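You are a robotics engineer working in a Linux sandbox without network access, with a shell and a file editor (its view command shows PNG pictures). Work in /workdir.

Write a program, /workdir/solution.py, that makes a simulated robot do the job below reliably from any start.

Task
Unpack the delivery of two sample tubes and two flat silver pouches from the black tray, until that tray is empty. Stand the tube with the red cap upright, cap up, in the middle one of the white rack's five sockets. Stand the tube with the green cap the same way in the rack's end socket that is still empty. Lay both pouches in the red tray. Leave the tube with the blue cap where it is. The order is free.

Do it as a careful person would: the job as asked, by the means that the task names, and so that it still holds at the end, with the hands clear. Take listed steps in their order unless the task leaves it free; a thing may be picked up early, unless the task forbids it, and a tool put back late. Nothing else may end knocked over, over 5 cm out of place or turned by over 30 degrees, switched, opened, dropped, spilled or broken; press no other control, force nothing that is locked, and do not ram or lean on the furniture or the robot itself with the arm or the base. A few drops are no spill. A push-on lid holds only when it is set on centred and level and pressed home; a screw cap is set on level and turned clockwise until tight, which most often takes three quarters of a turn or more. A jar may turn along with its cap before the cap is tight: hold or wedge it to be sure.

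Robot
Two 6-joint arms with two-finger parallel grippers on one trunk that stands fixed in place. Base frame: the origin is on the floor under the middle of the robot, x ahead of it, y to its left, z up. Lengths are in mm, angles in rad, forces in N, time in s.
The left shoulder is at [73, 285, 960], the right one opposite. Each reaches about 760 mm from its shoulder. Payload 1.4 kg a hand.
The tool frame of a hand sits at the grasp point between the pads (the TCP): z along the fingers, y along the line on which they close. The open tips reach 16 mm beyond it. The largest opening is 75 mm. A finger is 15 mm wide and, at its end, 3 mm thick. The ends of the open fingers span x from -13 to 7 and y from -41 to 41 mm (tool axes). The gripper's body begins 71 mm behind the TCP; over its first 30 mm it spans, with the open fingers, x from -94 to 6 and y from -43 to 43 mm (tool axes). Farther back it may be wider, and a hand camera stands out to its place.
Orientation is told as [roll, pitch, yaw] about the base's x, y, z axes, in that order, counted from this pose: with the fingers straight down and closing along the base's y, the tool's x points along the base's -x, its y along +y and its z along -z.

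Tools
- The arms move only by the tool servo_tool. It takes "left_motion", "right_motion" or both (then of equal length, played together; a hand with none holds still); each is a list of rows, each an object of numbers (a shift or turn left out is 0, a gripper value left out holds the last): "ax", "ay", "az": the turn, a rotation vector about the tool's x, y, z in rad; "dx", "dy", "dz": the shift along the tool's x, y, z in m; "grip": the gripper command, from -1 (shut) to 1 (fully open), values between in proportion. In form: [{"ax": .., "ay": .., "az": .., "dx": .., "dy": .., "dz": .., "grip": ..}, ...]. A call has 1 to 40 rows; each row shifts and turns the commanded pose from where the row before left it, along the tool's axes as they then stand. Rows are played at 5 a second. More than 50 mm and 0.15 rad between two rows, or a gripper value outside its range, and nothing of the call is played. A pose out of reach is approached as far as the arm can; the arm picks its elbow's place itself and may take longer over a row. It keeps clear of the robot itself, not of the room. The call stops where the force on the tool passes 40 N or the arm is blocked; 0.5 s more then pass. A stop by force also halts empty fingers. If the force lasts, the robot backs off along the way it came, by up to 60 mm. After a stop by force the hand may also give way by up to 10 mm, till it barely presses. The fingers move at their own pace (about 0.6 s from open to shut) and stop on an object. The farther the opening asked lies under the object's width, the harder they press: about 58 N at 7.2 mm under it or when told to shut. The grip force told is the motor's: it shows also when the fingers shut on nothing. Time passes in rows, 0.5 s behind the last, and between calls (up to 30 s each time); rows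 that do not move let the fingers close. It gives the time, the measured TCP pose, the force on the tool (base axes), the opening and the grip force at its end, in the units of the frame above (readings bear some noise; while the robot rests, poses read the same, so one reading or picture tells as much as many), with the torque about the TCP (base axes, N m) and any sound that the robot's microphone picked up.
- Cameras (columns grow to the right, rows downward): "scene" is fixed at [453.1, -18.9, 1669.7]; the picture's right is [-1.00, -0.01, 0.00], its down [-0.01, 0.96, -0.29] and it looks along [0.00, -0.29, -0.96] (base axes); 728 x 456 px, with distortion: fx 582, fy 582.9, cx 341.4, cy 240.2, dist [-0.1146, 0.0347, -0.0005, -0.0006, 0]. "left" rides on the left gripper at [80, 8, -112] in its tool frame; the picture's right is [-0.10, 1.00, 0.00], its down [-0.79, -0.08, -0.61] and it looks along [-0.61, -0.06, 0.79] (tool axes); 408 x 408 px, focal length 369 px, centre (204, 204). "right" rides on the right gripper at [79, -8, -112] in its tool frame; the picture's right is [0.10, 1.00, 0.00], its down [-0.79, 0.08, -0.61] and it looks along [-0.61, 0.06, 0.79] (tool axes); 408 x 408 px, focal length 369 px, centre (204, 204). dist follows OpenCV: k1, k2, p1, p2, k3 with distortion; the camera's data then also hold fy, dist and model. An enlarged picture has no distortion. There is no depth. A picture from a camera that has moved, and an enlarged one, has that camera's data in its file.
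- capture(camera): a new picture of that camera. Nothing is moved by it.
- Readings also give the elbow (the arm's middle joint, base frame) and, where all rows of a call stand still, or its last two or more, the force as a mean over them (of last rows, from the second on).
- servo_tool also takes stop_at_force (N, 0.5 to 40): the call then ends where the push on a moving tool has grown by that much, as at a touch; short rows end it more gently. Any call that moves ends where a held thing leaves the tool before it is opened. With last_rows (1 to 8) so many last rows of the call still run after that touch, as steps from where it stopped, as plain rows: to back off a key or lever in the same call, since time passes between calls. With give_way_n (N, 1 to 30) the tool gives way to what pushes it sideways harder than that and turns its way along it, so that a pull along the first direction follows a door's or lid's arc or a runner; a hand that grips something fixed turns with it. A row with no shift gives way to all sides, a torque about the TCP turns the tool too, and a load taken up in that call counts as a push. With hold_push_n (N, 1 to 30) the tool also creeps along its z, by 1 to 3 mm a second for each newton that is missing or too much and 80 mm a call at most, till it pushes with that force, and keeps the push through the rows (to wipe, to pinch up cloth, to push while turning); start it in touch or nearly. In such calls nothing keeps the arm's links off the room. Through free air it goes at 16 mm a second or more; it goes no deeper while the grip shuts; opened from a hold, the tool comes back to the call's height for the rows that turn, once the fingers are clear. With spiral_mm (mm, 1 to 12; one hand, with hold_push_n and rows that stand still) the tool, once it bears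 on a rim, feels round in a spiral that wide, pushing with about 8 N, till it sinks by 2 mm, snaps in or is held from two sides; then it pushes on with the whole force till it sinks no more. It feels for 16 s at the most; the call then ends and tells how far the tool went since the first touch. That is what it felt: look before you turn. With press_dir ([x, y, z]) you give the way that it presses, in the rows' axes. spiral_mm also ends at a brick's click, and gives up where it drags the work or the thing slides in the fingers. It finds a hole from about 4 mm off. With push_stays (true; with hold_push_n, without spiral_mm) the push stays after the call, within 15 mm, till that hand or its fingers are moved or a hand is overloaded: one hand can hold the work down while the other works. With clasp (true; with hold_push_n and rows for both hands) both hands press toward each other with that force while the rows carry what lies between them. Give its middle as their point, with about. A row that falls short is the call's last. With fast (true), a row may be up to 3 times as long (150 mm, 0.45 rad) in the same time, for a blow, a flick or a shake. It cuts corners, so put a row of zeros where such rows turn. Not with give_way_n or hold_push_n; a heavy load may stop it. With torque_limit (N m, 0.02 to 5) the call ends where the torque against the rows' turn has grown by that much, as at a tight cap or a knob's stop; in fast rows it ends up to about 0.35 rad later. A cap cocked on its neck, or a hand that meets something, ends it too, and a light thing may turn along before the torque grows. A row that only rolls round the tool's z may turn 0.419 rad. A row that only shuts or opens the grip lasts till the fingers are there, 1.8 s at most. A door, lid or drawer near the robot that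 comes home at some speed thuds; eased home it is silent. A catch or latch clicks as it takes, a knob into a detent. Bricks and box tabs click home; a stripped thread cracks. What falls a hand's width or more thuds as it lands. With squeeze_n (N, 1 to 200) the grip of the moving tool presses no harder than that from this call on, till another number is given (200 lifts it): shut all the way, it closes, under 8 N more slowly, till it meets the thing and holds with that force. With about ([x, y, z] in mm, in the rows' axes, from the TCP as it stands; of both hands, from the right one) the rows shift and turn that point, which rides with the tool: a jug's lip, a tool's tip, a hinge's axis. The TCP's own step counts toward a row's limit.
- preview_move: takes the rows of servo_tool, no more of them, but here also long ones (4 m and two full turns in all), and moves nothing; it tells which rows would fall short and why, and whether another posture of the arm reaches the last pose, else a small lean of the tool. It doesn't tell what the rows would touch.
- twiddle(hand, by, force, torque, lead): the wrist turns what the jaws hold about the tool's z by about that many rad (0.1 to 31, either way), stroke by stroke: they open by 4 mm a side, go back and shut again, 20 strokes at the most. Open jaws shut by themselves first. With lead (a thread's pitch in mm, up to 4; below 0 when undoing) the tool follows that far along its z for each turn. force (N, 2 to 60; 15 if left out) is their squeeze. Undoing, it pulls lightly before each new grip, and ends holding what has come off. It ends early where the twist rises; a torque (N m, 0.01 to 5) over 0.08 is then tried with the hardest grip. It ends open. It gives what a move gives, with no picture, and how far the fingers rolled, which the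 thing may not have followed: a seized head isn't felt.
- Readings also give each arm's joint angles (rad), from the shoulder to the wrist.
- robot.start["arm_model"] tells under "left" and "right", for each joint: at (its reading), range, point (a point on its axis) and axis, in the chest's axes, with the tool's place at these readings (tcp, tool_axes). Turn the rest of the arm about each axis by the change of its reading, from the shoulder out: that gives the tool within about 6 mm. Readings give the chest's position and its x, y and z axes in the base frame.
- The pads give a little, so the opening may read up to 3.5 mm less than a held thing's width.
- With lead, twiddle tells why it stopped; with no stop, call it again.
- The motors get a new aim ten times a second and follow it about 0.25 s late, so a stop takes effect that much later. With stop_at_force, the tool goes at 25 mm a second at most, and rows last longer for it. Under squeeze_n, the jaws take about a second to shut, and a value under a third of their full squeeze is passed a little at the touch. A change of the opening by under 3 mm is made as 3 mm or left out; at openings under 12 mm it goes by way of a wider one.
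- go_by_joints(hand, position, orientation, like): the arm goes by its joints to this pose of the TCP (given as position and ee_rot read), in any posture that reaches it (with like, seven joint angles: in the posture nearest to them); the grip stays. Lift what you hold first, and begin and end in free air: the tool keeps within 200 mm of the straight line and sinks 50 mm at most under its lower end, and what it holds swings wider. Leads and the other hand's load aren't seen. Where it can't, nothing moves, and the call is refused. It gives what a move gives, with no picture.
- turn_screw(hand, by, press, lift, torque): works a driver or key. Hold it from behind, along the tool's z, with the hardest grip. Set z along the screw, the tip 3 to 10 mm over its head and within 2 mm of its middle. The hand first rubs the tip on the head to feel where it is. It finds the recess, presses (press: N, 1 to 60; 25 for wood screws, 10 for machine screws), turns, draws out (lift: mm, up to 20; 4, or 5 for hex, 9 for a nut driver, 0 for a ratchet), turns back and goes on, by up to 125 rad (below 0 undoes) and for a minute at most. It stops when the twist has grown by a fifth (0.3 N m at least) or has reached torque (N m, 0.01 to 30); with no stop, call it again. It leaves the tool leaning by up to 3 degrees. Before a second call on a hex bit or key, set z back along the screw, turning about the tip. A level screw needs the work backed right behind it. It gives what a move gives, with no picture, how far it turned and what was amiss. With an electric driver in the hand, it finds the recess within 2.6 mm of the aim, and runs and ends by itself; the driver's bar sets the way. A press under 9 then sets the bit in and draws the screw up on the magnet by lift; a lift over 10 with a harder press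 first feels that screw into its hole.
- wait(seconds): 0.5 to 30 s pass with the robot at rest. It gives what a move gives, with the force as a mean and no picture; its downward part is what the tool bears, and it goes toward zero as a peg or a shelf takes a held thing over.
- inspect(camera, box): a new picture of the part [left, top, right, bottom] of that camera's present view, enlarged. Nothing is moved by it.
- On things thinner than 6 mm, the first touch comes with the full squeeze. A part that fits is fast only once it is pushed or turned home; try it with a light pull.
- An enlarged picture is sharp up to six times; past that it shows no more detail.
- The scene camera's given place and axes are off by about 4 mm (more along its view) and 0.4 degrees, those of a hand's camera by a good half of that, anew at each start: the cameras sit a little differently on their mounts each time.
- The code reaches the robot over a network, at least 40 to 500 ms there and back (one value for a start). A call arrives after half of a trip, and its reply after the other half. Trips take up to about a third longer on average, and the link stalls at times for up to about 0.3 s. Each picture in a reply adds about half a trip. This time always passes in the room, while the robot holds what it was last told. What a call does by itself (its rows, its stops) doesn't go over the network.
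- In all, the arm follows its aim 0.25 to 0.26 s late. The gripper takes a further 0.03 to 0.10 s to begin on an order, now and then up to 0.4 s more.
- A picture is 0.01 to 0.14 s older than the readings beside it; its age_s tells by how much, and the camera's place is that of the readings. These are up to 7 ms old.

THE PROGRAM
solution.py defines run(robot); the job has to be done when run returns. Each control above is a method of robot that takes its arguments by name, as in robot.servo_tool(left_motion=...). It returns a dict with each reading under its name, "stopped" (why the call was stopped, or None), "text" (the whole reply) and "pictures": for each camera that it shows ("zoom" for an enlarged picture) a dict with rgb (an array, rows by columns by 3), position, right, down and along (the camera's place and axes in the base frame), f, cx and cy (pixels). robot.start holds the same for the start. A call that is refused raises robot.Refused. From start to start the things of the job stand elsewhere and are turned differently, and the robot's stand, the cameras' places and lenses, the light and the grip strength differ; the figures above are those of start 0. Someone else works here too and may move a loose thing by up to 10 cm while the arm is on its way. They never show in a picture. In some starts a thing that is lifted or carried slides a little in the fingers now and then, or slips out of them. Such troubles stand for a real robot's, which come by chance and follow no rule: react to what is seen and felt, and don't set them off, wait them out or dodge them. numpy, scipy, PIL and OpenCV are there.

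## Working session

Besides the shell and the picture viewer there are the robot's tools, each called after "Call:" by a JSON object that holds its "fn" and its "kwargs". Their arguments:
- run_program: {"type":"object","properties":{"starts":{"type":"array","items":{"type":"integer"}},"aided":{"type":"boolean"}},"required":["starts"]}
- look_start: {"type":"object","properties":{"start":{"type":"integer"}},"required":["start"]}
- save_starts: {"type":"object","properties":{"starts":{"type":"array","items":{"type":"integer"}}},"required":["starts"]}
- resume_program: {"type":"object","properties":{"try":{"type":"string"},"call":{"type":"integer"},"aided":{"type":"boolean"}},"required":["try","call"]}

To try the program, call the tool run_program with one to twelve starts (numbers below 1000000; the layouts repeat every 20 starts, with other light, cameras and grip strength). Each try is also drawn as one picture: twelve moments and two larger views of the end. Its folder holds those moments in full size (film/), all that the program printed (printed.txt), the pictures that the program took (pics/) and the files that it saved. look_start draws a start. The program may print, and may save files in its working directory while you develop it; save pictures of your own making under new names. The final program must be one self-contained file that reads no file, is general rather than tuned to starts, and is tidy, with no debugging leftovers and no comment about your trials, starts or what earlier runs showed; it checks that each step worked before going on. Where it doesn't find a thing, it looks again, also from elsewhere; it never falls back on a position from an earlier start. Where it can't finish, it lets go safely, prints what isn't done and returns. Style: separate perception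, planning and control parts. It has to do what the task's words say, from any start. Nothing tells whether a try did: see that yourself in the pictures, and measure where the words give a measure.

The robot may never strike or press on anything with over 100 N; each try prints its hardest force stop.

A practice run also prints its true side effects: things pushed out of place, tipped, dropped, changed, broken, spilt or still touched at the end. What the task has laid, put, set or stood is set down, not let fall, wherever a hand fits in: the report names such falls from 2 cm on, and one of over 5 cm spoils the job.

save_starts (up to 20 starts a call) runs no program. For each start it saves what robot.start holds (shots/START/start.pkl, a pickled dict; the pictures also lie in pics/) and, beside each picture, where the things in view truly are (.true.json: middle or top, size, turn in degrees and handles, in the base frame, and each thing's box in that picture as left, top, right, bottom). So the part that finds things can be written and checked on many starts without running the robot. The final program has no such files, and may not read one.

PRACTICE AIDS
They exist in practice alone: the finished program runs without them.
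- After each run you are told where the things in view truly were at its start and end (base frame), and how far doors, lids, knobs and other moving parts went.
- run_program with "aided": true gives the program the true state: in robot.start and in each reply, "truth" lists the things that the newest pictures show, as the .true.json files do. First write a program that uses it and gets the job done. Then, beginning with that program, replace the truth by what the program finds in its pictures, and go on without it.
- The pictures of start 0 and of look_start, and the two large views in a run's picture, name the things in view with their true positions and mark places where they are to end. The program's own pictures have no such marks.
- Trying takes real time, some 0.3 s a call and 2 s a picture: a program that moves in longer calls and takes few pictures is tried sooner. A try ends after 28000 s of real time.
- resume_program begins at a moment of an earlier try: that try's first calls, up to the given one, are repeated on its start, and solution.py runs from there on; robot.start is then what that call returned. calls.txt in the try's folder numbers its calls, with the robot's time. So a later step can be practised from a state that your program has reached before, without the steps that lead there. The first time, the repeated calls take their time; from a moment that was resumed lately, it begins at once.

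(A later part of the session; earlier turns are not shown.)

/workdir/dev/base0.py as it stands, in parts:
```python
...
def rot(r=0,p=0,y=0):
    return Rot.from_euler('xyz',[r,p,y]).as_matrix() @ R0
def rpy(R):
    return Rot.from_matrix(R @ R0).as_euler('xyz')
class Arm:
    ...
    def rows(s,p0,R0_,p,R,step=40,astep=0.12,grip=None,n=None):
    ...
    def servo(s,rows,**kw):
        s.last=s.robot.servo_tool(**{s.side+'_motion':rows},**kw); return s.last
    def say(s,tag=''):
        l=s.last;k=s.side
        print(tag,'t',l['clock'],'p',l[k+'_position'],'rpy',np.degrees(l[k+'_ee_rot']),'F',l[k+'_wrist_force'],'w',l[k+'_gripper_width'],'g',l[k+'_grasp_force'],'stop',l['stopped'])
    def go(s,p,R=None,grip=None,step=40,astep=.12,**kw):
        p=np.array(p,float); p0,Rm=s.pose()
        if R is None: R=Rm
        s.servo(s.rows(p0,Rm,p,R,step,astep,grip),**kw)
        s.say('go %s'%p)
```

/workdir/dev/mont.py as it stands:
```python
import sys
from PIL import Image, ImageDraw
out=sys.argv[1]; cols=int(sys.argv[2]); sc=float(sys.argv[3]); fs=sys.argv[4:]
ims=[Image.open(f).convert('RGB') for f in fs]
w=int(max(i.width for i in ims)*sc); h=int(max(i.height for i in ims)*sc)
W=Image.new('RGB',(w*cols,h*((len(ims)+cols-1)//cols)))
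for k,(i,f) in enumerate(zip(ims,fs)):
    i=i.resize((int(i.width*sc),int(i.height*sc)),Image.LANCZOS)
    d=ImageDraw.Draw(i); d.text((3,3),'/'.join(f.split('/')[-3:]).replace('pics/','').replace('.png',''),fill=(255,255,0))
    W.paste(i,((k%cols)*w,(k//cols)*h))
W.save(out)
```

View /tmp/a.png

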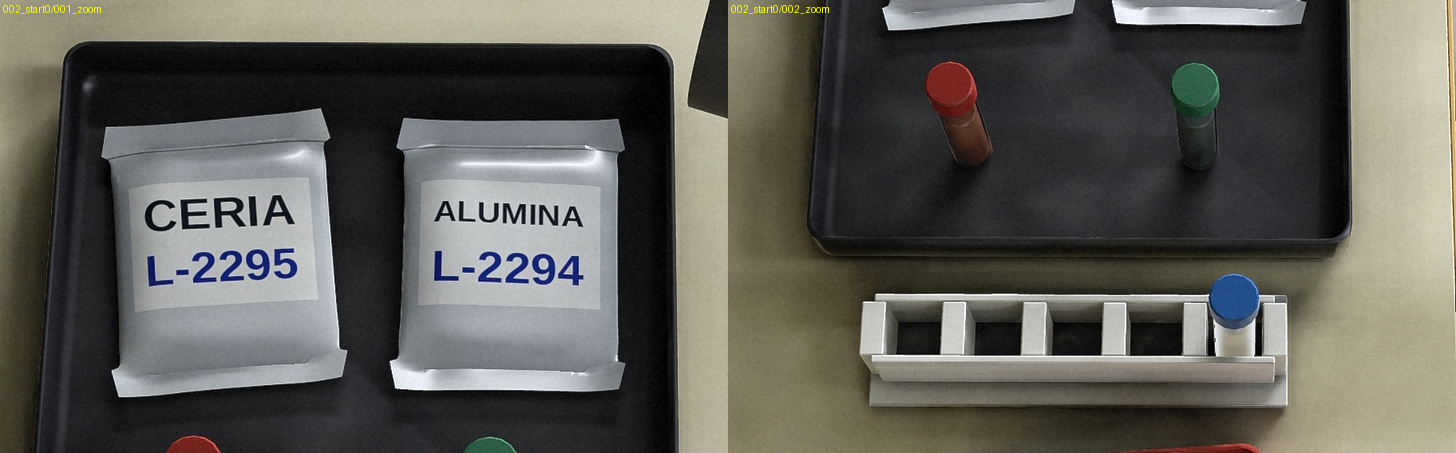

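View /tmp/b.png

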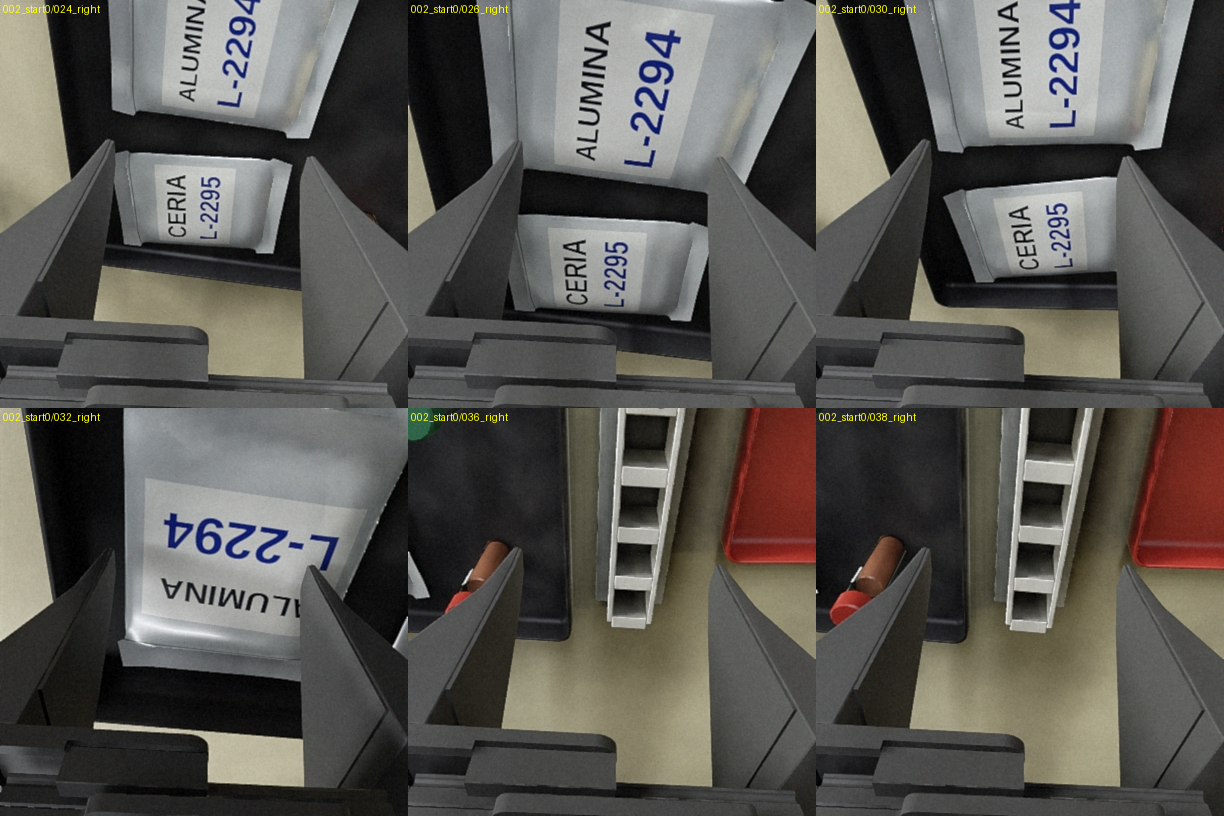

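```bash
cd /workdir; cat >> dev/base0.py <<'EOF'
class Kin:
    def __init__(s,start,side='right'):
        m=start['arm_model'][side]; k=[i for i,a in enumerate(m['axis']) if np.linalg.norm(a)>0.5]; s.k=k
        C=np.array(start['chest axes'],float).T; c=np.array(start['chest position'])
        s.q0=np.array(m['at'])[k]; s.lim=np.array(m['range'])[k]
        s.pt=np.array(m['point'])[k]@C.T+c; s.ax=np.array(m['axis'])[k]@C.T; s.ax/=np.linalg.norm(s.ax,axis=1)[:,None]
        s.p0=C@np.array(m['tcp'])+c; s.R0=Rot.from_matrix(C@np.array(m['tool_axes']).T).as_matrix()
    def fk(s,q):
        R=np.eye(3);t=np.zeros(3);P=[];A=[]
        for i in range(6):
            P.append(R@s.pt[i]+t);A.append(R@s.ax[i])
            Q=cv2.Rodrigues(s.ax[i]*(q[i]-s.q0[i]))[0]
            t=t+R@(s.pt[i]-Q@s.pt[i]);R=R@Q
        p=R@s.p0+t;P=np.array(P);A=np.array(A)
        return p,R@s.R0,np.vstack([np.cross(A,p-P).T,A.T]),P
    def ik(s,p,R,q=None):
        q=np.array(s.q0 if q is None else q,float)
        W=np.array([1,1,1,200,200,200.])
        for it in range(60):
            pc,Rc,J,_=s.fk(q)
            e=np.r_[p-pc,cv2.Rodrigues(R@Rc.T)[0].ravel()]*W
            if np.linalg.norm(e)<.05:break
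            J=J*W[:,None]
            dq=np.linalg.solve(J.T@J+25*np.eye(6),J.T@e)
            q=np.clip(q+dq*min(1,.4/np.abs(dq).max()),s.lim[:,0],s.lim[:,1])
        return q,np.linalg.norm(e)
EOF
cat > /tmp/t.py <<'EOF'
exec(open('/workdir/dev/base0.py').read())
s=pickle.load(open('/workdir/shots/0/start.pkl','rb'))
K=Kin(s)
q=np.array([-0.433, 0.606,1.101, 1.431, 1.567, -0.435]); p,R,J,P=K.fk(q); print(p,rpy(R)); print(P)
print(K.lim)
for xy in [(430,-410),(480,-410),(540,-300),(600,-410),(620,-300),(475,-550),(605,-550),(555,-600),(550,-150)]:
  az=np.arctan2(xy[1]+300,xy[0]-60)
  out=[]
  for z in (760,820,870,920,970):
    for pit in range(0,90,2):
        q,e=K.ik(np.array([*xy,z]),rot(0,-np.radians(pit),az))
        if e<.5 and q[2]>0.45 and q[3]<1.48: break
    out.append((z,pit,np.round(q[1:4],2).tolist()))
  print(xy,out)
EOF
python3 /tmp/t.py
```

```text
[ 399.42 -476.72  962.86] [ 0. -0.  0.]
[[  60.   -300.1   919.3 ]
 [  78.22 -308.43  960.2 ]
 [ 214.68 -371.54 1177.24]
 [ 442.42 -476.77 1203.41]
 [ 478.49 -493.56 1129.56]
 [ 442.78 -476.9  1094.11]]
[[-2.58  3.02]
 [-1.54  2.06]
 [ 0.03  3.05]
 [-1.54  1.54]
 [ 0.03  3.11]
 [-2.06  2.06]]
(430, -410) [(760, 0, [0.84, 1.53, 0.76]), (820, 0, [0.73, 1.47, 0.94]), (870, 0, [0.67, 1.37, 1.1]), (920, 0, [0.64, 1.21, 1.29]), (970, 2, [0.61, 1.06, 1.44])]
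(480, -410) [(760, 0, [1.02, 1.18, 0.93]), (820, 0, [0.93, 1.1, 1.1]), (870, 0, [0.9, 0.97, 1.27]), (920, 2, [0.85, 0.85, 1.41]), (970, 8, [0.75, 0.82, 1.43])]
(540, -300) [(760, 0, [1.29, 0.65, 1.2]), (820, 2, [1.17, 0.64, 1.29]), (870, 4, [1.12, 0.54, 1.41]), (920, 8, [1.04, 0.48, 1.48]), (970, 14, [0.92, 0.5, 1.47])]
(600, -410) [(760, 16, [1.32, 0.58, 0.96]), (820, 18, [1.2, 0.58, 1.05]), (870, 20, [1.16, 0.47, 1.16]), (920, 24, [1.06, 0.47, 1.19]), (970, 30, [0.92, 0.57, 1.13])]
(620, -300) [(760, 18, [1.33, 0.57, 0.93]), (820, 20, [1.21, 0.57, 1.01]), (870, 22, [1.16, 0.47, 1.12]), (920, 26, [1.07, 0.47, 1.15]), (970, 32, [0.92, 0.59, 1.08])]
(475, -550) [(760, 0, [1.34, 0.55, 1.25]), (820, 2, [1.22, 0.55, 1.34]), (870, 6, [1.08, 0.62, 1.34]), (920, 10, [0.99, 0.58, 1.39]), (970, 16, [0.87, 0.6, 1.39])]
(605, -550) [(760, 28, [1.32, 0.63, 0.71]), (820, 30, [1.19, 0.65, 0.78]), (870, 32, [1.13, 0.59, 0.86]), (920, 36, [1.02, 0.62, 0.87]), (970, 40, [0.96, 0.56, 0.92])]
(555, -600) [(760, 22, [1.35, 0.53, 0.88]), (820, 24, [1.23, 0.54, 0.95]), (870, 28, [1.08, 0.65, 0.92]), (920, 30, [1.08, 0.46, 1.07]), (970, 36, [0.93, 0.6, 0.99])]
(550, -150) [(760, 6, [1.37, 0.47, 1.19]), (820, 8, [1.26, 0.46, 1.28]), (870, 12, [1.1, 0.57, 1.26]), (920, 16, [1.02, 0.54, 1.31]), (970, 22, [0.89, 0.59, 1.28])]
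```

View /workdir/runs/002_start0/film.png

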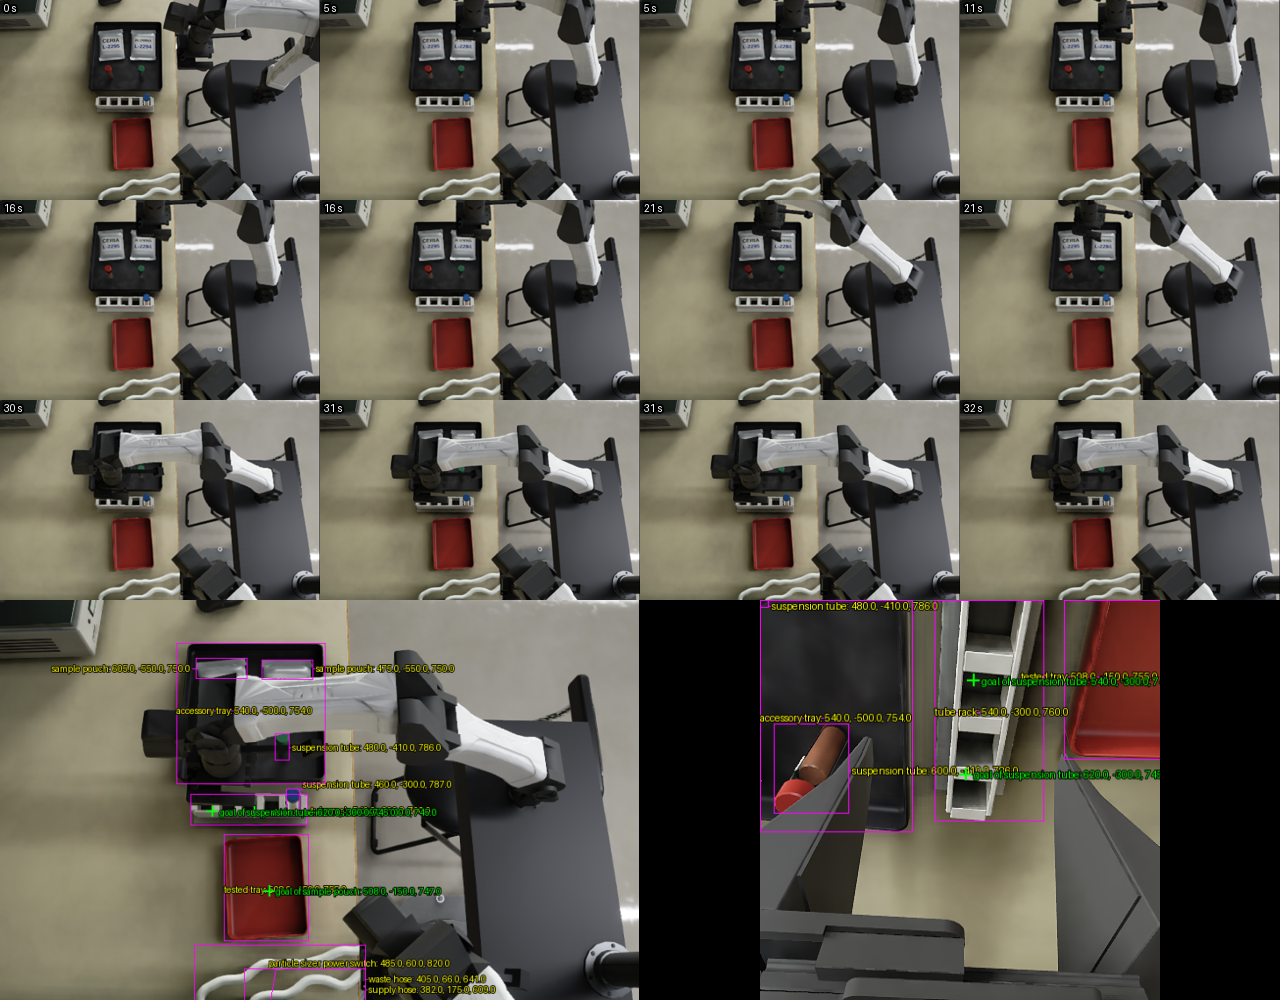

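```bash
cd /workdir; cat >> dev/base0.py <<'EOF'
def radial(p,tilt,roll=0,az=None):
    az=np.arctan2(p[1]+300,p[0]-60) if az is None else np.radians(az)
    return rot(0,-np.radians(tilt),az)@Rot.from_euler('z',np.radians(roll)).as_matrix()
def pouches(r):
    return [(t['centre'],t['corners'],t['top_z']) for t in r.get('truth',[]) if 'pouch' in t['name']]
def look(robot,cam='right',box=None):
    r=robot.capture(camera=cam) if box is None else robot.inspect(camera=cam,box=box)
    for x in pouches(r): print('    ',x)
    return r
EOF
cat > dev/e2.py <<'EOF'
def run(robot):
    a=Arm(robot)
    p=np.array([475,-550,860.]); R=radial(p,10)
    a.go(p,R,grip=0.6)
    p[2]=790; a.go(p,R); a.go(p,R); look(robot)
    for z in (775,772,769,766,763,760,757,754):
        a.servo(a.rows(np.zeros(3),R,np.array([0,0,z-p[2]]),R)+[{}]*2); p[2]=z; a.say('z%d'%z)
    look(robot)
    for g in (0.4,0.2,0,-0.3,-0.6,-1):
        a.servo([{'grip':g}]*2,squeeze_n=15); a.say('g'); look(robot)
    p[2]=820;a.go(p,R); look(robot)
    p[2]=900;a.go(p,R); look(robot); look(robot,'scene')
EOF
cat dev/base0.py dev/e2.py > solution.py
```

```text
(no output)
```

Call:
{"fn": "run_program", "kwargs": {"starts": [0], "aided": true}}

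```text
start 0: the program ran to its end; ended at 29 s after 30 calls; force stops 0; side effects: none; picture: runs/003_start0/film.png
truly, at the start (base frame, mm): suspension tube middle [600.0, -410.0, 786.0], turned 0.0 degrees; tube rack third socket top [540.0, -300.0, 745.0], turned 0.0 degrees; suspension tube middle [480.0, -410.0, 786.0], turned 0.0 degrees; tube rack fifth socket top [620.0, -300.0, 745.0], turned 0.0 degrees; sample pouch middle [475.0, -550.0, 750.0]; tested tray middle [508.0, -150.0, 755.0], turned 94.0 degrees; sample pouch middle [605.0, -550.0, 750.0]; particle sizer power switch middle [485.0, 60.0, 820.0], turned to 7.0 degrees (shut -7.0, open 7.0); suspension tube middle [460.0, -300.0, 787.0], turned 0.0 degrees; waste hose middle [405.0, 66.0, 641.0]; tube rack middle [540.0, -300.0, 760.0], turned 0.0 degrees; accessory tray middle [540.0, -500.0, 754.0], turned 0.0 degrees; supply hose middle [382.0, 175.0, 609.0]
truly, at the end (base frame, mm): suspension tube middle [600.0, -410.0, 786.0], turned 0.0 degrees; tube rack third socket top [540.0, -300.0, 745.0], turned 0.0 degrees; suspension tube middle [480.0, -410.0, 786.0], turned 0.0 degrees; tube rack fifth socket top [620.0, -300.0, 745.0], turned 0.0 degrees; sample pouch middle [466.0, -561.0, 750.0]; tested tray middle [508.0, -150.0, 755.0], turned 94.0 degrees; sample pouch middle [605.0, -550.0, 750.0]; accessory tray middle [540.0, -500.0, 754.0], turned 0.0 degrees; particle sizer power switch middle [485.0, 60.0, 820.0], turned to 7.0 degrees (shut -7.0, open 7.0); suspension tube middle [460.0, -300.0, 787.0], turned 0.0 degrees; tube rack middle [540.0, -300.0, 760.0], turned 0.0 degrees; computer mouse middle [620.0, -780.0, 759.0], turned -70.0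 degrees; waste hose middle [405.0, 66.0, 641.0]; supply hose middle [382.0, 175.0, 609.0]
truly, parts that move: particle sizer power switch turns from -7 (shut) to 7 (open) degrees: 7 at the start, 7 to 7 on the way, 7 at the end
89 -31.28] F [-0.2, 0.8, 6.5] w 37.5 g 0.1 stop None
     ([475.0, -557.0, 751.0], [[427.0, -487.0, 755.0], [423.0, -623.0, 756.0], [523.0, -626.0, 752.0], [526.0, -491.0, 760.0]], 762.0)
     ([605.0, -550.0, 750.0], [[647.0, -476.0, 753.0], [549.0, -487.0, 754.0], [563.0, -624.0, 754.0], [661.0, -614.0, 753.0]], 756.0)
g t 21.9 p [480.1, -549.3, 767.9] rpy [  1.32 -11.   -31.4 ] F [-0.7, 1.3, 6.6] w 25.7 g 0.3 stop None
     ([473.0, -560.0, 751.0], [[427.0, -490.0, 755.0], [420.0, -624.0, 761.0], [519.0, -631.0, 752.0], [525.0, -496.0, 760.0]], 763.0)
     ([605.0, -550.0, 750.0], [[647.0, -476.0, 753.0], [549.0, -487.0, 754.0], [563.0, -624.0, 754.0], [661.0, -614.0, 753.0]], 756.0)
g t 23.8 p [481.3, -549.5, 767.5] rpy [  1.09 -11.29 -31.23] F [1.4, 0.6, 7.1] w 14.4 g 2.5 stop None
     ([471.0, -564.0, 752.0], [[427.0, -495.0, 759.0], [416.0, -626.0, 757.0], [515.0, -636.0, 753.0], [524.0, -501.0, 760.0]], 763.0)
     ([605.0, -550.0, 750.0], [[647.0, -476.0, 753.0], [549.0, -487.0, 754.0], [563.0, -624.0, 754.0], [661.0, -614.0, 753.0]], 756.0)
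g t 25.8 p [479.8, -552.6, 766.4] rpy [  0.06 -11.4  -31.23] F [-1.4, 0.4, 5.5] w 0.0 g 44.2 stop None
     ([471.0, -565.0, 751.0], [[426.0, -495.0, 752.0], [417.0, -630.0, 751.0], [516.0, -637.0, 752.0], [523.0, -501.0, 761.0]], 762.0)
     ([605.0, -550.0, 750.0], [[647.0, -476.0, 753.0], [549.0, -487.0, 754.0], [563.0, -624.0, 754.0], [661.0, -614.0, 753.0]], 756.0)
go [ 475. -550.  820.] t 27.1 p [466.7, -544.9, 789.8] rpy [  0.    -6.93 -31.23] F [-1.0, 0.3, -2.9] w 0.0 g 44.5 stop None
     ([466.0, -562.0, 756.0], [[421.0, -491.0, 760.0], [413.0, -627.0, 759.0], [512.0, -632.0, 754.0], [518.0, -496.0, 753.0]], 774.0)
     ([605.0, -550.0, 750.0], [[647.0, -476.0, 753.0], [549.0, -487.0, 754.0], [563.0, -624.0, 754.0], [661.0, -614.0, 753.0]], 756.0)
go [ 475. -550.  900.] t 28.6 p [478.6, -552.6, 913.7] rpy [  0.   -11.57 -30.88] F [6.7, -2.8, 1.4] w 0.0 g 44.6 stop None
     ([466.0, -561.0, 750.0], [[421.0, -490.0, 754.0], [413.0, -627.0, 753.0], [512.0, -633.0, 754.0], [519.0, -495.0, 754.0]], 756.0)
     ([605.0, -550.0, 750.0], [[647.0, -476.0, 753.0], [549.0, -487.0, 754.0], [563.0, -624.0, 754.0], [661.0, -614.0, 753.0]], 756.0)
     ([466.0, -561.0, 750.0], [[421.0, -490.0, 754.0], [413.0, -627.0, 753.0], [512.0, -633.0, 754.0], [519.0, -495.0, 754.0]], 756.0)
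     ([605.0, -550.0, 750.0], [[647.0, -476.0, 753.0], [549.0, -487.0, 754.0], [563.0, -624.0, 754.0], [661.0, -614.0, 753.0]], 756.0)
```

```bash
cd /workdir; grep -v '605.0, -550' runs/003_start0/printed.txt | cut -c1-170; P=runs/003_start0/pics; python3 dev/mont.py /tmp/b.png 5 0.75 $(ls $P/0*_right.png | tail -n +2)
```

```text
go [ 475. -550.  860.] t 2.0 p [475.1, -545.6, 864.6] rpy [  0.   -10.26 -30.6 ] F [-11.3, 6.1, -1.5] w 60.0 g 0.0 stop None
go [ 475. -550.  790.] t 3.1 p [477.8, -553.1, 792.0] rpy [  0.11 -10.31 -31.28] F [0.9, 0.4, 2.2] w 60.0 g 0.1 stop None
go [ 475. -550.  790.] t 4.0 p [473.8, -550.1, 785.8] rpy [  0.11  -9.4  -31.17] F [0.7, -0.6, 0.5] w 60.0 g 0.1 stop None
     ([475.0, -550.0, 750.0], [[525.0, -481.0, 754.0], [426.0, -481.0, 754.0], [425.0, -619.0, 754.0], [524.0, -619.0, 753.0]], 756.0)
z775 t 5.4 p [473.8, -550.4, 773.4] rpy [  0.   -10.03 -31.17] F [-2.0, 0.6, 1.5] w 60.0 g 0.0 stop None
z772 t 6.7 p [474.0, -550.6, 772.8] rpy [  0.   -10.2  -31.17] F [-0.2, -0.3, 1.2] w 60.0 g 0.1 stop None
z769 t 8.0 p [474.0, -550.9, 771.6] rpy [  0.   -10.2  -31.28] F [-0.3, 0.5, 1.6] w 60.0 g 0.1 stop None
z766 t 9.2 p [474.3, -550.9, 770.9] rpy [  0.   -10.2  -31.17] F [-1.6, 1.6, 1.7] w 60.0 g 0.1 stop None
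z763 t 10.5 p [474.1, -551.2, 770.5] rpy [  0.   -10.2  -31.28] F [-2.2, 0.8, 4.8] w 60.0 g 0.0 stop None
z760 t 11.7 p [474.4, -551.4, 769.8] rpy [  0.   -10.2  -31.28] F [-5.6, 2.7, 4.1] w 60.0 g 0.1 stop None
z757 t 13.0 p [474.9, -551.4, 769.5] rpy [  0.11 -10.31 -31.23] F [-2.2, 1.1, 6.6] w 60.0 g 0.1 stop None
z754 t 14.2 p [475.6, -551.4, 769.3] rpy [  0.11 -10.49 -31.23] F [-2.6, 1.9, 6.4] w 60.0 g 0.1 stop None
     ([477.0, -550.0, 751.0], [[527.0, -484.0, 759.0], [428.0, -481.0, 755.0], [426.0, -618.0, 757.0], [525.0, -620.0, 753.0]], 761.0)
g t 15.9 p [477.1, -550.3, 768.6] rpy [  0.63 -10.71 -31.11] F [-3.0, 2.0, 6.1] w 51.0 g 0.2 stop None
     ([476.0, -552.0, 751.0], [[527.0, -486.0, 760.0], [428.0, -483.0, 755.0], [426.0, -620.0, 754.0], [525.0, -622.0, 753.0]], 762.0)
g t 17.6 p [477.6, -550.2, 768.1] rpy [  0.92 -10.77 -31.23] F [-3.2, 2.8, 7.5] w 45.0 g 0.2 stop None
     ([476.0, -554.0, 751.0], [[526.0, -488.0, 760.0], [428.0, -485.0, 755.0], [425.0, -621.0, 755.0], [524.0, -624.0, 752.0]], 762.0)
g t 19.5 p [478.8, -549.7, 768.0] rpy [  1.03 -10.89 -31.28] F [-0.2, 0.8, 6.5] w 37.5 g 0.1 stop None
     ([475.0, -557.0, 751.0], [[427.0, -487.0, 755.0], [423.0, -623.0, 756.0], [523.0, -626.0, 752.0], [526.0, -491.0, 760.0]], 762.0)
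g t 21.9 p [480.1, -549.3, 767.9] rpy [  1.32 -11.   -31.4 ] F [-0.7, 1.3, 6.6] w 25.7 g 0.3 stop None
     ([473.0, -560.0, 751.0], [[427.0, -490.0, 755.0], [420.0, -624.0, 761.0], [519.0, -631.0, 752.0], [525.0, -496.0, 760.0]], 763.0)
g t 23.8 p [481.3, -549.5, 767.5] rpy [  1.09 -11.29 -31.23] F [1.4, 0.6, 7.1] w 14.4 g 2.5 stop None
     ([471.0, -564.0, 752.0], [[427.0, -495.0, 759.0], [416.0, -626.0, 757.0], [515.0, -636.0, 753.0], [524.0, -501.0, 760.0]], 763.0)
g t 25.8 p [479.8, -552.6, 766.4] rpy [  0.06 -11.4  -31.23] F [-1.4, 0.4, 5.5] w 0.0 g 44.2 stop None
     ([471.0, -565.0, 751.0], [[426.0, -495.0, 752.0], [417.0, -630.0, 751.0], [516.0, -637.0, 752.0], [523.0, -501.0, 761.0]], 762.0)
go [ 475. -550.  820.] t 27.1 p [466.7, -544.9, 789.8] rpy [  0.    -6.93 -31.23] F [-1.0, 0.3, -2.9] w 0.0 g 44.5 stop None
     ([466.0, -562.0, 756.0], [[421.0, -491.0, 760.0], [413.0, -627.0, 759.0], [512.0, -632.0, 754.0], [518.0, -496.0, 753.0]], 774.0)
go [ 475. -550.  900.] t 28.6 p [478.6, -552.6, 913.7] rpy [  0.   -11.57 -30.88] F [6.7, -2.8, 1.4] w 0.0 g 44.6 stop None
     ([466.0, -561.0, 750.0], [[421.0, -490.0, 754.0], [413.0, -627.0, 753.0], [512.0, -633.0, 754.0], [519.0, -495.0, 754.0]], 756.0)
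     ([466.0, -561.0, 750.0], [[421.0, -490.0, 754.0], [413.0, -627.0, 753.0], [512.0, -633.0, 754.0], [519.0, -495.0, 754.0]], 756.0)
```

View /tmp/b.png

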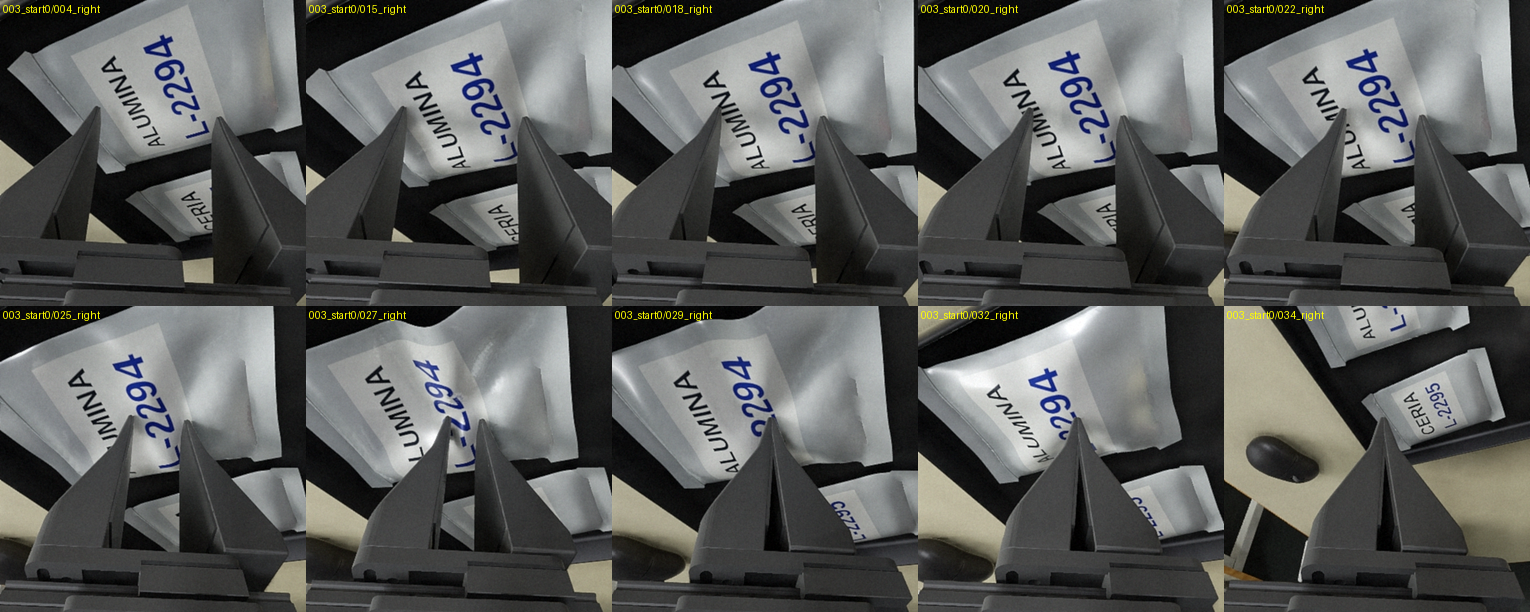

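```bash
cd /workdir; cat > dev/e3.py <<'EOF'
def run(robot):
    a=Arm(robot)
    S=[]
    def shot():
        r=robot.capture(camera='right'); r.pop('text'); S.append(r)
    for p,t,az in [([440,-300,900],10,0),([500,-300,900],20,0),([540,-300,880],20,0),([620,-300,890],25,0),([560,-300,880],25,0),([540,-380,900],25,None),([540,-220,900],25,None),([440,-400,900],5,None),([480,-500,900],15,None),([560,-500,860],30,None),([440,-300,900],10,0)]:
        a.go(p,radial(p,t,0,az)); a.go(p,radial(p,t,0,az)); shot()
    S.append(robot.inspect(camera='right',box=[130,20,330,220]))
    pickle.dump(S,open('shots.pkl','wb'))
EOF
cat dev/base0.py dev/e3.py > solution.py
```

```text
(no output)
```

Call:
{"fn": "run_program", "kwargs": {"starts": [0,3], "aided": true}}

```text
start 0: the program ran to its end; ended at 27 s after 34 calls; force stops 0; side effects: none; picture: runs/004_start0/film.png
truly, at the start (base frame, mm): suspension tube middle [600.0, -410.0, 786.0], turned 0.0 degrees; tube rack third socket top [540.0, -300.0, 745.0], turned 0.0 degrees; suspension tube middle [480.0, -410.0, 786.0], turned 0.0 degrees; tube rack fifth socket top [620.0, -300.0, 745.0], turned 0.0 degrees; sample pouch middle [475.0, -550.0, 750.0]; tested tray middle [508.0, -150.0, 755.0], turned 94.0 degrees; sample pouch middle [605.0, -550.0, 750.0]; particle sizer power switch middle [485.0, 60.0, 820.0], turned to 7.0 degrees (shut -7.0, open 7.0); suspension tube middle [460.0, -300.0, 787.0], turned 0.0 degrees; waste hose middle [405.0, 66.0, 641.0]; tube rack middle [540.0, -300.0, 760.0], turned 0.0 degrees; accessory tray middle [540.0, -500.0, 754.0], turned 0.0 degrees; supply hose middle [382.0, 175.0, 609.0]
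truly, at the end (base frame, mm): suspension tube middle [600.0, -410.0, 786.0], turned 0.0 degrees; tube rack third socket top [540.0, -300.0, 745.0], turned 0.0 degrees; suspension tube middle [480.0, -410.0, 786.0], turned 0.0 degrees; tube rack fifth socket top [620.0, -300.0, 745.0], turned 0.0 degrees; sample pouch middle [475.0, -550.0, 750.0]; tested tray middle [508.0, -150.0, 755.0], turned 94.0 degrees; sample pouch middle [605.0, -550.0, 750.0]; suspension tube middle [460.0, -300.0, 787.0], turned 0.0 degrees; tube rack middle [540.0, -300.0, 760.0], turned 0.0 degrees; particle sizer power switch middle [485.0, 60.0, 820.0], turned to 7.0 degrees (shut -7.0, open 7.0); accessory tray middle [540.0, -500.0, 754.0], turned 0.0 degrees; waste hose middle [405.0, 66.0, 641.0]; supply hose middle [382.0, 175.0, 609.0]
truly, parts that move: particle sizer power switch turns from -7 (shut) to 7 (open) degrees: 7 at the start, 7 to 7 on the way, 7 at the end
0 g 0.1 stop None
go [ 500. -300.  900.] t 3.8 p [499.9, -300.2, 900.6] rpy [  0. -20.   0.] F [-8.6, -0.2, -1.9] w 75.0 g 0.0 stop None
go [ 500. -300.  900.] t 4.7 p [500.6, -300.9, 901.0] rpy [  0.   -20.23  -0.11] F [-2.4, 0.2, 0.3] w 75.0 g 0.1 stop None
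go [ 540. -300.  880.] t 6.0 p [541.7, -299.8, 879.7] rpy [ -0.23 -20.51   0.11] F [-8.6, -0.4, -1.8] w 75.0 g 0.1 stop None
go [ 540. -300.  880.] t 6.8 p [540.9, -300.6, 879.7] rpy [ -0.11 -20.     0.  ] F [-5.1, 0.0, -1.3] w 75.0 g 0.1 stop None
go [ 620. -300.  890.] t 8.1 p [617.5, -301.2, 885.4] rpy [ -0.11 -23.66  -0.11] F [-8.1, 0.8, -2.6] w 75.0 g 0.0 stop None
go [ 620. -300.  890.] t 8.9 p [620.0, -300.6, 881.2] rpy [ -0.11 -24.29   0.  ] F [7.2, 1.0, 0.4] w 75.0 g 0.0 stop None
go [ 560. -300.  880.] t 10.2 p [561.7, -299.1, 877.1] rpy [ -0.11 -25.5    0.11] F [8.2, -0.6, -1.5] w 75.0 g 0.0 stop None
go [ 560. -300.  880.] t 11.1 p [559.7, -300.2, 882.0] rpy [ -0.11 -25.21   0.  ] F [-6.3, -0.2, -1.8] w 75.0 g 0.2 stop None
go [ 540. -380.  900.] t 12.6 p [543.8, -379.8, 903.9] rpy [  0.17 -25.78  -9.51] F [4.0, -0.6, -0.8] w 75.0 g 0.1 stop None
go [ 540. -380.  900.] t 13.4 p [538.8, -379.8, 899.9] rpy [  0.17 -24.81  -9.51] F [-0.9, 0.4, -1.8] w 75.0 g 0.1 stop None
go [ 540. -220.  900.] t 15.2 p [537.4, -221.0, 902.7] rpy [  0.   -25.21   9.68] F [-10.1, -0.9, -2.2] w 75.0 g 0.1 stop None
go [ 540. -220.  900.] t 16.1 p [540.6, -219.9, 903.4] rpy [  0.  -25.5   9.8] F [-5.9, -0.6, -1.5] w 75.0 g 0.0 stop None
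go [ 440. -400.  900.] t 18.1 p [439.0, -397.2, 900.3] rpy [  0.11  -4.7  -15.3 ] F [-0.5, 0.4, -1.3] w 75.0 g 0.0 stop None
go [ 440. -400.  900.] t 19.0 p [439.1, -399.0, 900.9] rpy [ -0.23  -4.76 -15.13] F [-2.4, 2.1, -1.0] w 75.0 g 0.0 stop None
go [ 480. -500.  900.] t 20.5 p [477.5, -500.1, 901.4] rpy [ -0.23 -14.78 -24.98] F [-6.9, 3.7, -0.7] w 75.0 g 0.0 stop None
go [ 480. -500.  900.] t 21.3 p [480.8, -501.4, 900.5] rpy [ -0.29 -15.18 -25.1 ] F [-4.4, 1.9, -0.7] w 75.0 g 0.1 stop None
go [ 560. -500.  860.] t 22.9 p [563.9, -502.7, 867.1] rpy [  0.23 -30.71 -22.06] F [-8.0, 2.6, 0.5] w 75.0 g 0.1 stop None
go [ 560. -500.  860.] t 23.8 p [561.7, -500.0, 861.0] rpy [  0.23 -30.14 -21.89] F [-0.3, -0.6, 2.2] w 75.0 g 0.2 stop None
go [ 440. -300.  900.] t 25.9 p [443.8, -299.4, 890.8] rpy [ 0.11 -9.4  -0.11] F [4.9, -0.7, 1.6] w 75.0 g 0.1 stop None
go [ 440. -300.  900.] t 26.7 p [438.9, -298.8, 899.0] rpy [  0.17 -10.03   0.  ] F [4.6, -0.1, 0.5] w 75.0 g 0.0 stop None

start 3: the program ran to its end; ended at 28 s after 34 calls; force stops 0; side effects: none; picture: runs/004_start3/film.png
truly, at the start (base frame, mm): suspension tube middle [600.0, -410.0, 786.0], turned 0.0 degrees; tube rack third socket top [540.0, -300.0, 745.0], turned 0.0 degrees; suspension tube middle [480.0, -410.0, 786.0], turned 0.0 degrees; tube rack fifth socket top [620.0, -300.0, 745.0], turned 0.0 degrees; sample pouch middle [475.0, -550.0, 750.0]; tested tray middle [484.0, -137.0, 755.0], turned 174.0 degrees; sample pouch middle [605.0, -550.0, 750.0]; particle sizer drain key middle [402.0, 105.0, 925.0], slid to -0.0 (shut 0.0, open 3.0); particle sizer power switch middle [485.0, 60.0, 820.0], turned to 7.0 degrees (shut -7.0, open 7.0); suspension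 tube middle [460.0, -300.0, 787.0], turned 0.0 degrees; tube rack middle [540.0, -300.0, 760.0], turned 0.0 degrees; waste hose middle [405.0, 66.0, 641.0]; accessory tray middle [540.0, -500.0, 754.0], turned 0.0 degrees; supply hose middle [382.0, 175.0, 609.0]
truly, at the end (base frame, mm): suspension tube middle [600.0, -410.0, 786.0], turned 0.0 degrees; tube rack third socket top [540.0, -300.0, 745.0], turned 0.0 degrees; suspension tube middle [480.0, -410.0, 786.0], turned 0.0 degrees; tube rack fifth socket top [620.0, -300.0, 745.0], turned 0.0 degrees; sample pouch middle [475.0, -550.0, 750.0]; tested tray middle [484.0, -137.0, 755.0], turned 174.0 degrees; sample pouch middle [605.0, -550.0, 750.0]; suspension tube middle [460.0, -300.0, 787.0], turned 0.0 degrees; tube rack middle [540.0, -300.0, 760.0], turned 0.0 degrees; particle sizer drain key middle [402.0, 105.0, 925.0], slid to -0.0 (shut 0.0, open 3.0); accessory tray middle [540.0, -500.0, 754.0], turned 0.0 degrees; particle sizer power switch middle [485.0, 60.0, 820.0], turned to 7.0 degrees (shut -7.0, open 7.0); waste hose middle [405.0, 66.0, 641.0]; supply hose middle [382.0, 175.0, 609.0]
truly, parts that move: particle sizer drain key slides from 0 (shut) to 3 (open) mm: -0 at the start, -0 to -0 on the way, -0 at the end; particle sizer power switch turns from -7 (shut) to 7 (open) degrees: 7 at the start, 7 to 7 on the way, 7 at the end
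.1 g 0.0 stop None
go [ 500. -300.  900.] t 3.8 p [500.3, -299.7, 898.9] rpy [ -0.17 -20.     0.11] F [-2.8, -0.8, 0.4] w 75.1 g 0.1 stop None
go [ 500. -300.  900.] t 4.7 p [500.4, -299.8, 899.1] rpy [ -0.17 -20.     0.11] F [-3.5, -0.2, -0.5] w 75.1 g 0.1 stop None
go [ 540. -300.  880.] t 6.0 p [539.5, -301.3, 883.5] rpy [ -0.17 -20.51  -0.11] F [-7.2, 0.1, -1.0] w 75.1 g 0.0 stop None
go [ 540. -300.  880.] t 6.9 p [539.7, -300.2, 879.7] rpy [ -0.11 -20.     0.  ] F [-2.5, 0.3, 1.0] w 75.1 g 0.1 stop None
go [ 620. -300.  890.] t 8.4 p [621.0, -298.7, 890.3] rpy [  0.   -24.98   0.23] F [-14.8, -0.2, -1.9] w 75.1 g 0.0 stop None
go [ 620. -300.  890.] t 9.3 p [620.7, -299.9, 888.4] rpy [  0.   -24.98  -0.29] F [8.4, -0.2, 1.8] w 75.1 g 0.1 stop None
go [ 560. -300.  880.] t 10.6 p [561.6, -300.6, 871.8] rpy [  0.11 -24.64  -0.29] F [10.2, 0.1, 1.3] w 75.1 g 0.1 stop None
go [ 560. -300.  880.] t 11.5 p [555.8, -300.3, 872.0] rpy [ -0.11 -23.49   0.11] F [-0.7, 0.5, -3.6] w 75.1 g 0.0 stop None
go [ 540. -380.  900.] t 13.0 p [543.9, -378.3, 906.9] rpy [  0.   -26.13  -9.17] F [5.9, -1.5, 0.0] w 75.1 g 0.1 stop None
go [ 540. -380.  900.] t 13.9 p [539.1, -378.9, 900.1] rpy [  0.23 -25.21  -9.4 ] F [3.1, 0.1, -0.4] w 75.1 g 0.1 stop None
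go [ 540. -220.  900.] t 15.6 p [542.2, -216.6, 910.4] rpy [  0.29 -26.01   9.4 ] F [-0.5, 0.5, 1.0] w 75.1 g 0.1 stop None
go [ 540. -220.  900.] t 16.5 p [538.1, -218.4, 901.3] rpy [  0.11 -24.98   9.4 ] F [1.4, 1.3, 3.0] w 75.1 g 0.0 stop None
go [ 440. -400.  900.] t 18.6 p [436.3, -407.2, 899.5] rpy [ -0.52  -4.81 -15.13] F [-8.8, 1.9, -1.3] w 75.1 g 0.1 stop None
go [ 440. -400.  900.] t 19.5 p [438.6, -402.5, 898.9] rpy [ -0.23  -4.81 -14.67] F [-4.8, 1.1, -1.4] w 75.1 g 0.0 stop None
go [ 480. -500.  900.] t 21.1 p [479.2, -497.9, 899.1] rpy [ -0.17 -14.73 -25.1 ] F [-10.9, 5.3, -2.9] w 75.1 g 0.0 stop None
go [ 480. -500.  900.] t 22.0 p [482.6, -499.9, 900.3] rpy [ -0.17 -15.18 -25.44] F [3.8, -1.7, 1.4] w 75.1 g 0.0 stop None
go [ 560. -500.  860.] t 23.5 p [559.4, -501.3, 866.2] rpy [  0.29 -30.31 -22.29] F [-7.8, 1.4, 0.7] w 75.1 g 0.1 stop None
go [ 560. -500.  860.] t 24.4 p [560.9, -499.9, 858.9] rpy [  0.23 -30.14 -22.  ] F [-7.4, 3.0, 0.2] w 75.1 g 0.1 stop None
go [ 440. -300.  900.] t 26.5 p [442.9, -299.5, 890.4] rpy [ 0.17 -9.51  0.52] F [7.1, -0.6, -0.2] w 75.1 g 0.1 stop None
go [ 440. -300.  900.] t 27.4 p [439.2, -298.6, 899.6] rpy [ 0.29 -9.8  -0.11] F [3.7, -0.1, -0.9] w 75.1 g 0.0 stop None
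```

```bash
cd /workdir; ls runs runs/004*; P=runs/004_start0/pics; python3 dev/mont.py /tmp/b.png 4 0.9 $(ls $P/0*_right.png $P/*zoom.png| tail -n +2)
```

```text
runs:
002_start0
003_start0
004_start0
004_start3

runs/004_start0:
calls.txt
film
film.png
pics
printed.txt
shots.pkl
solution.py

runs/004_start3:
calls.txt
film
film.png
pics
printed.txt
shots.pkl
solution.py
```

View /tmp/b.png

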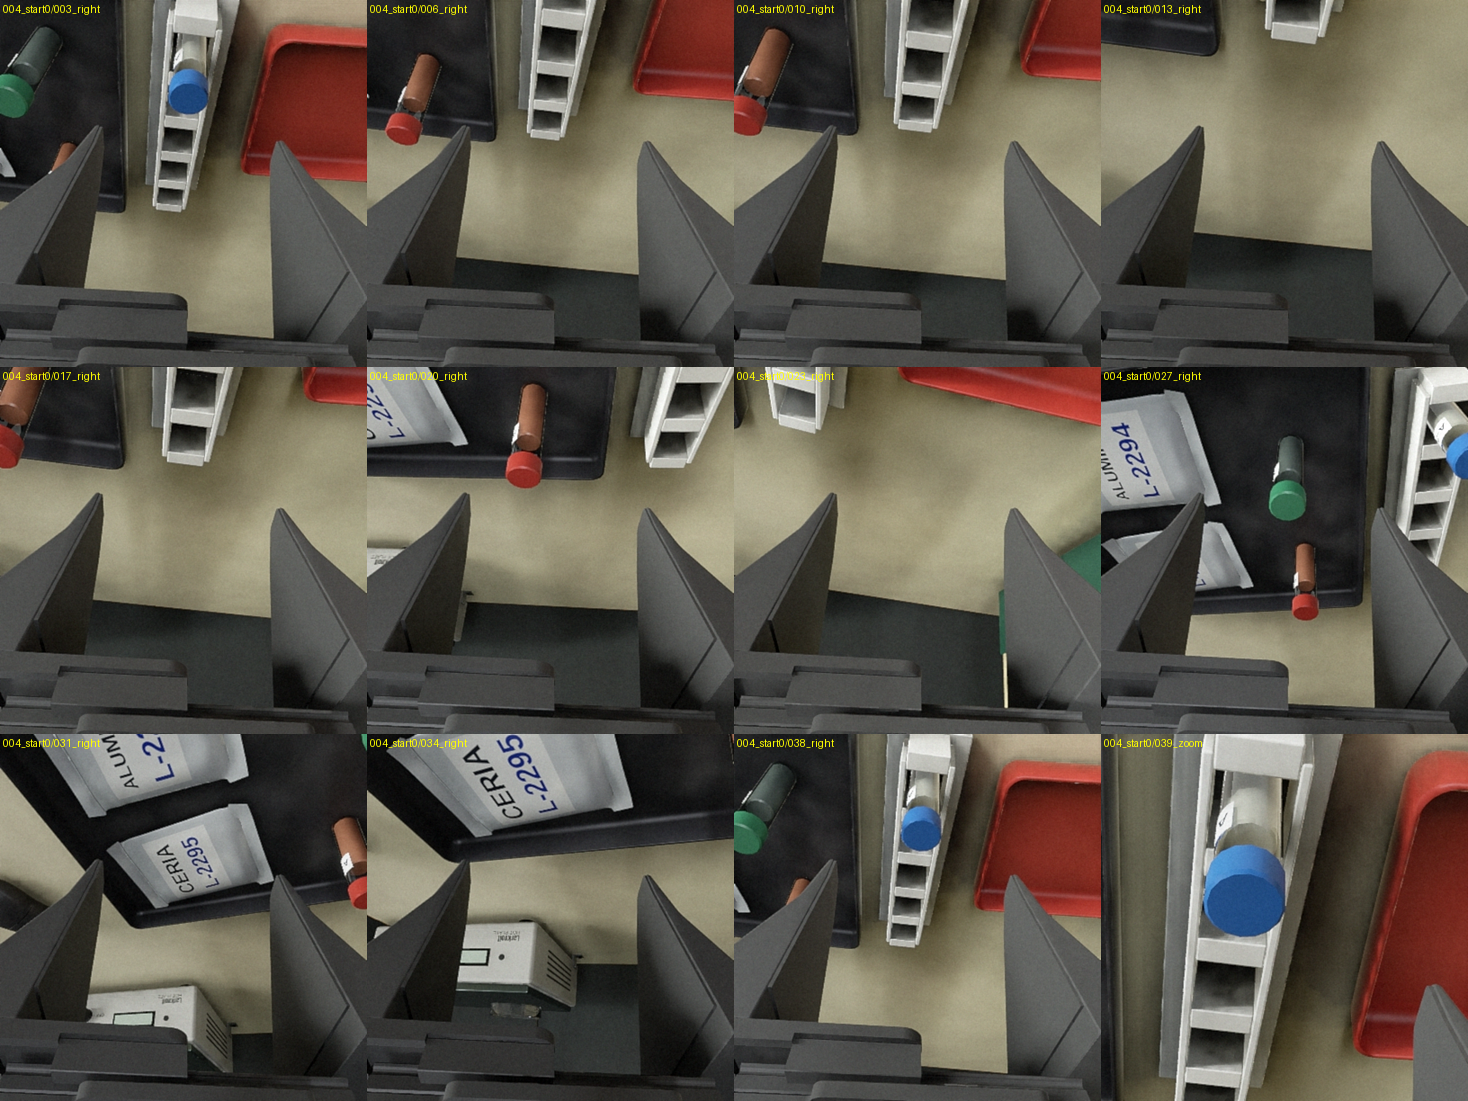

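```bash
cd /workdir; cat > dev/util.py <<'EOF'
import numpy as np, cv2, json, pickle, glob, os
from PIL import Image
np.set_printoptions(precision=2, suppress=True, linewidth=200)
def load(png):
    d=json.load(open(png[:-4]+'.json')); d['rgb']=np.array(Image.open(png).convert('RGB')); return d
def proj(c,P):
    M=np.array([c['right'],c['down'],c['along']]); X=(np.asarray(P,float)-np.array(c['position']))@M.T
    x=X[...,0]/X[...,2]; y=X[...,1]/X[...,2]
    if 'dist' in c:
        k1,k2,p1,p2,k3=c['dist']; r=x*x+y*y; s=1+k1*r+k2*r*r
        x,y=x*s+2*p1*x*y+p2*(r+2*x*x),y*s+p1*(r+2*y*y)+2*p2*x*y
    return np.stack([c['f']*x+c['cx'],c.get('fy',c['f'])*y+c['cy']],-1)
def rect(c,x0,x1,y0,y1,z,s):
    X,Y=np.meshgrid(np.arange(x0,x1,1/s),np.arange(y1,y0,-1/s))
    uv=proj(c,np.stack([X,Y,X*0+z],-1)).astype('f4')-0.5
    return cv2.remap(c['rgb'],uv[...,0],uv[...,1],cv2.INTER_CUBIC)
def save(p,a): Image.fromarray(a).save(p)
EOF
cat > /tmp/t.py <<'EOF'
exec(open('/workdir/dev/util.py').read())
c=load('runs/002_start0/pics/002_zoom.png'); print({k:v for k,v in c.items() if k!='rgb'})
a=rect(c,420,660,-350,-245,780,6)
for x in range(420,660,10):
    cv2.line(a,((x-420)*6,0),((x-420)*6,12),(255,0,0),1); cv2.putText(a,str(x),((x-420)*6,25),0,.4,(255,0,0))
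for y in range(-350,-245,10):
    cv2.line(a,(0,(-245-y)*6),(12,(-245-y)*6),(255,0,0),1); cv2.putText(a,str(y),(14,(-245-y)*6),0,.4,(255,0,0))
save('/tmp/a.png',a)
EOF
python3 /tmp/t.py
```

```text
{'position': [453.1, -18.9, 1669.7], 'right': [-1.0, -0.0054, 0.0], 'down': [-0.0052, 0.9558, -0.2941], 'along': [0.0016, -0.2941, -0.9558], 'f': 1870.8, 'cx': 531.2, 'cy': 357.0, 'age_s': 0.08}
```

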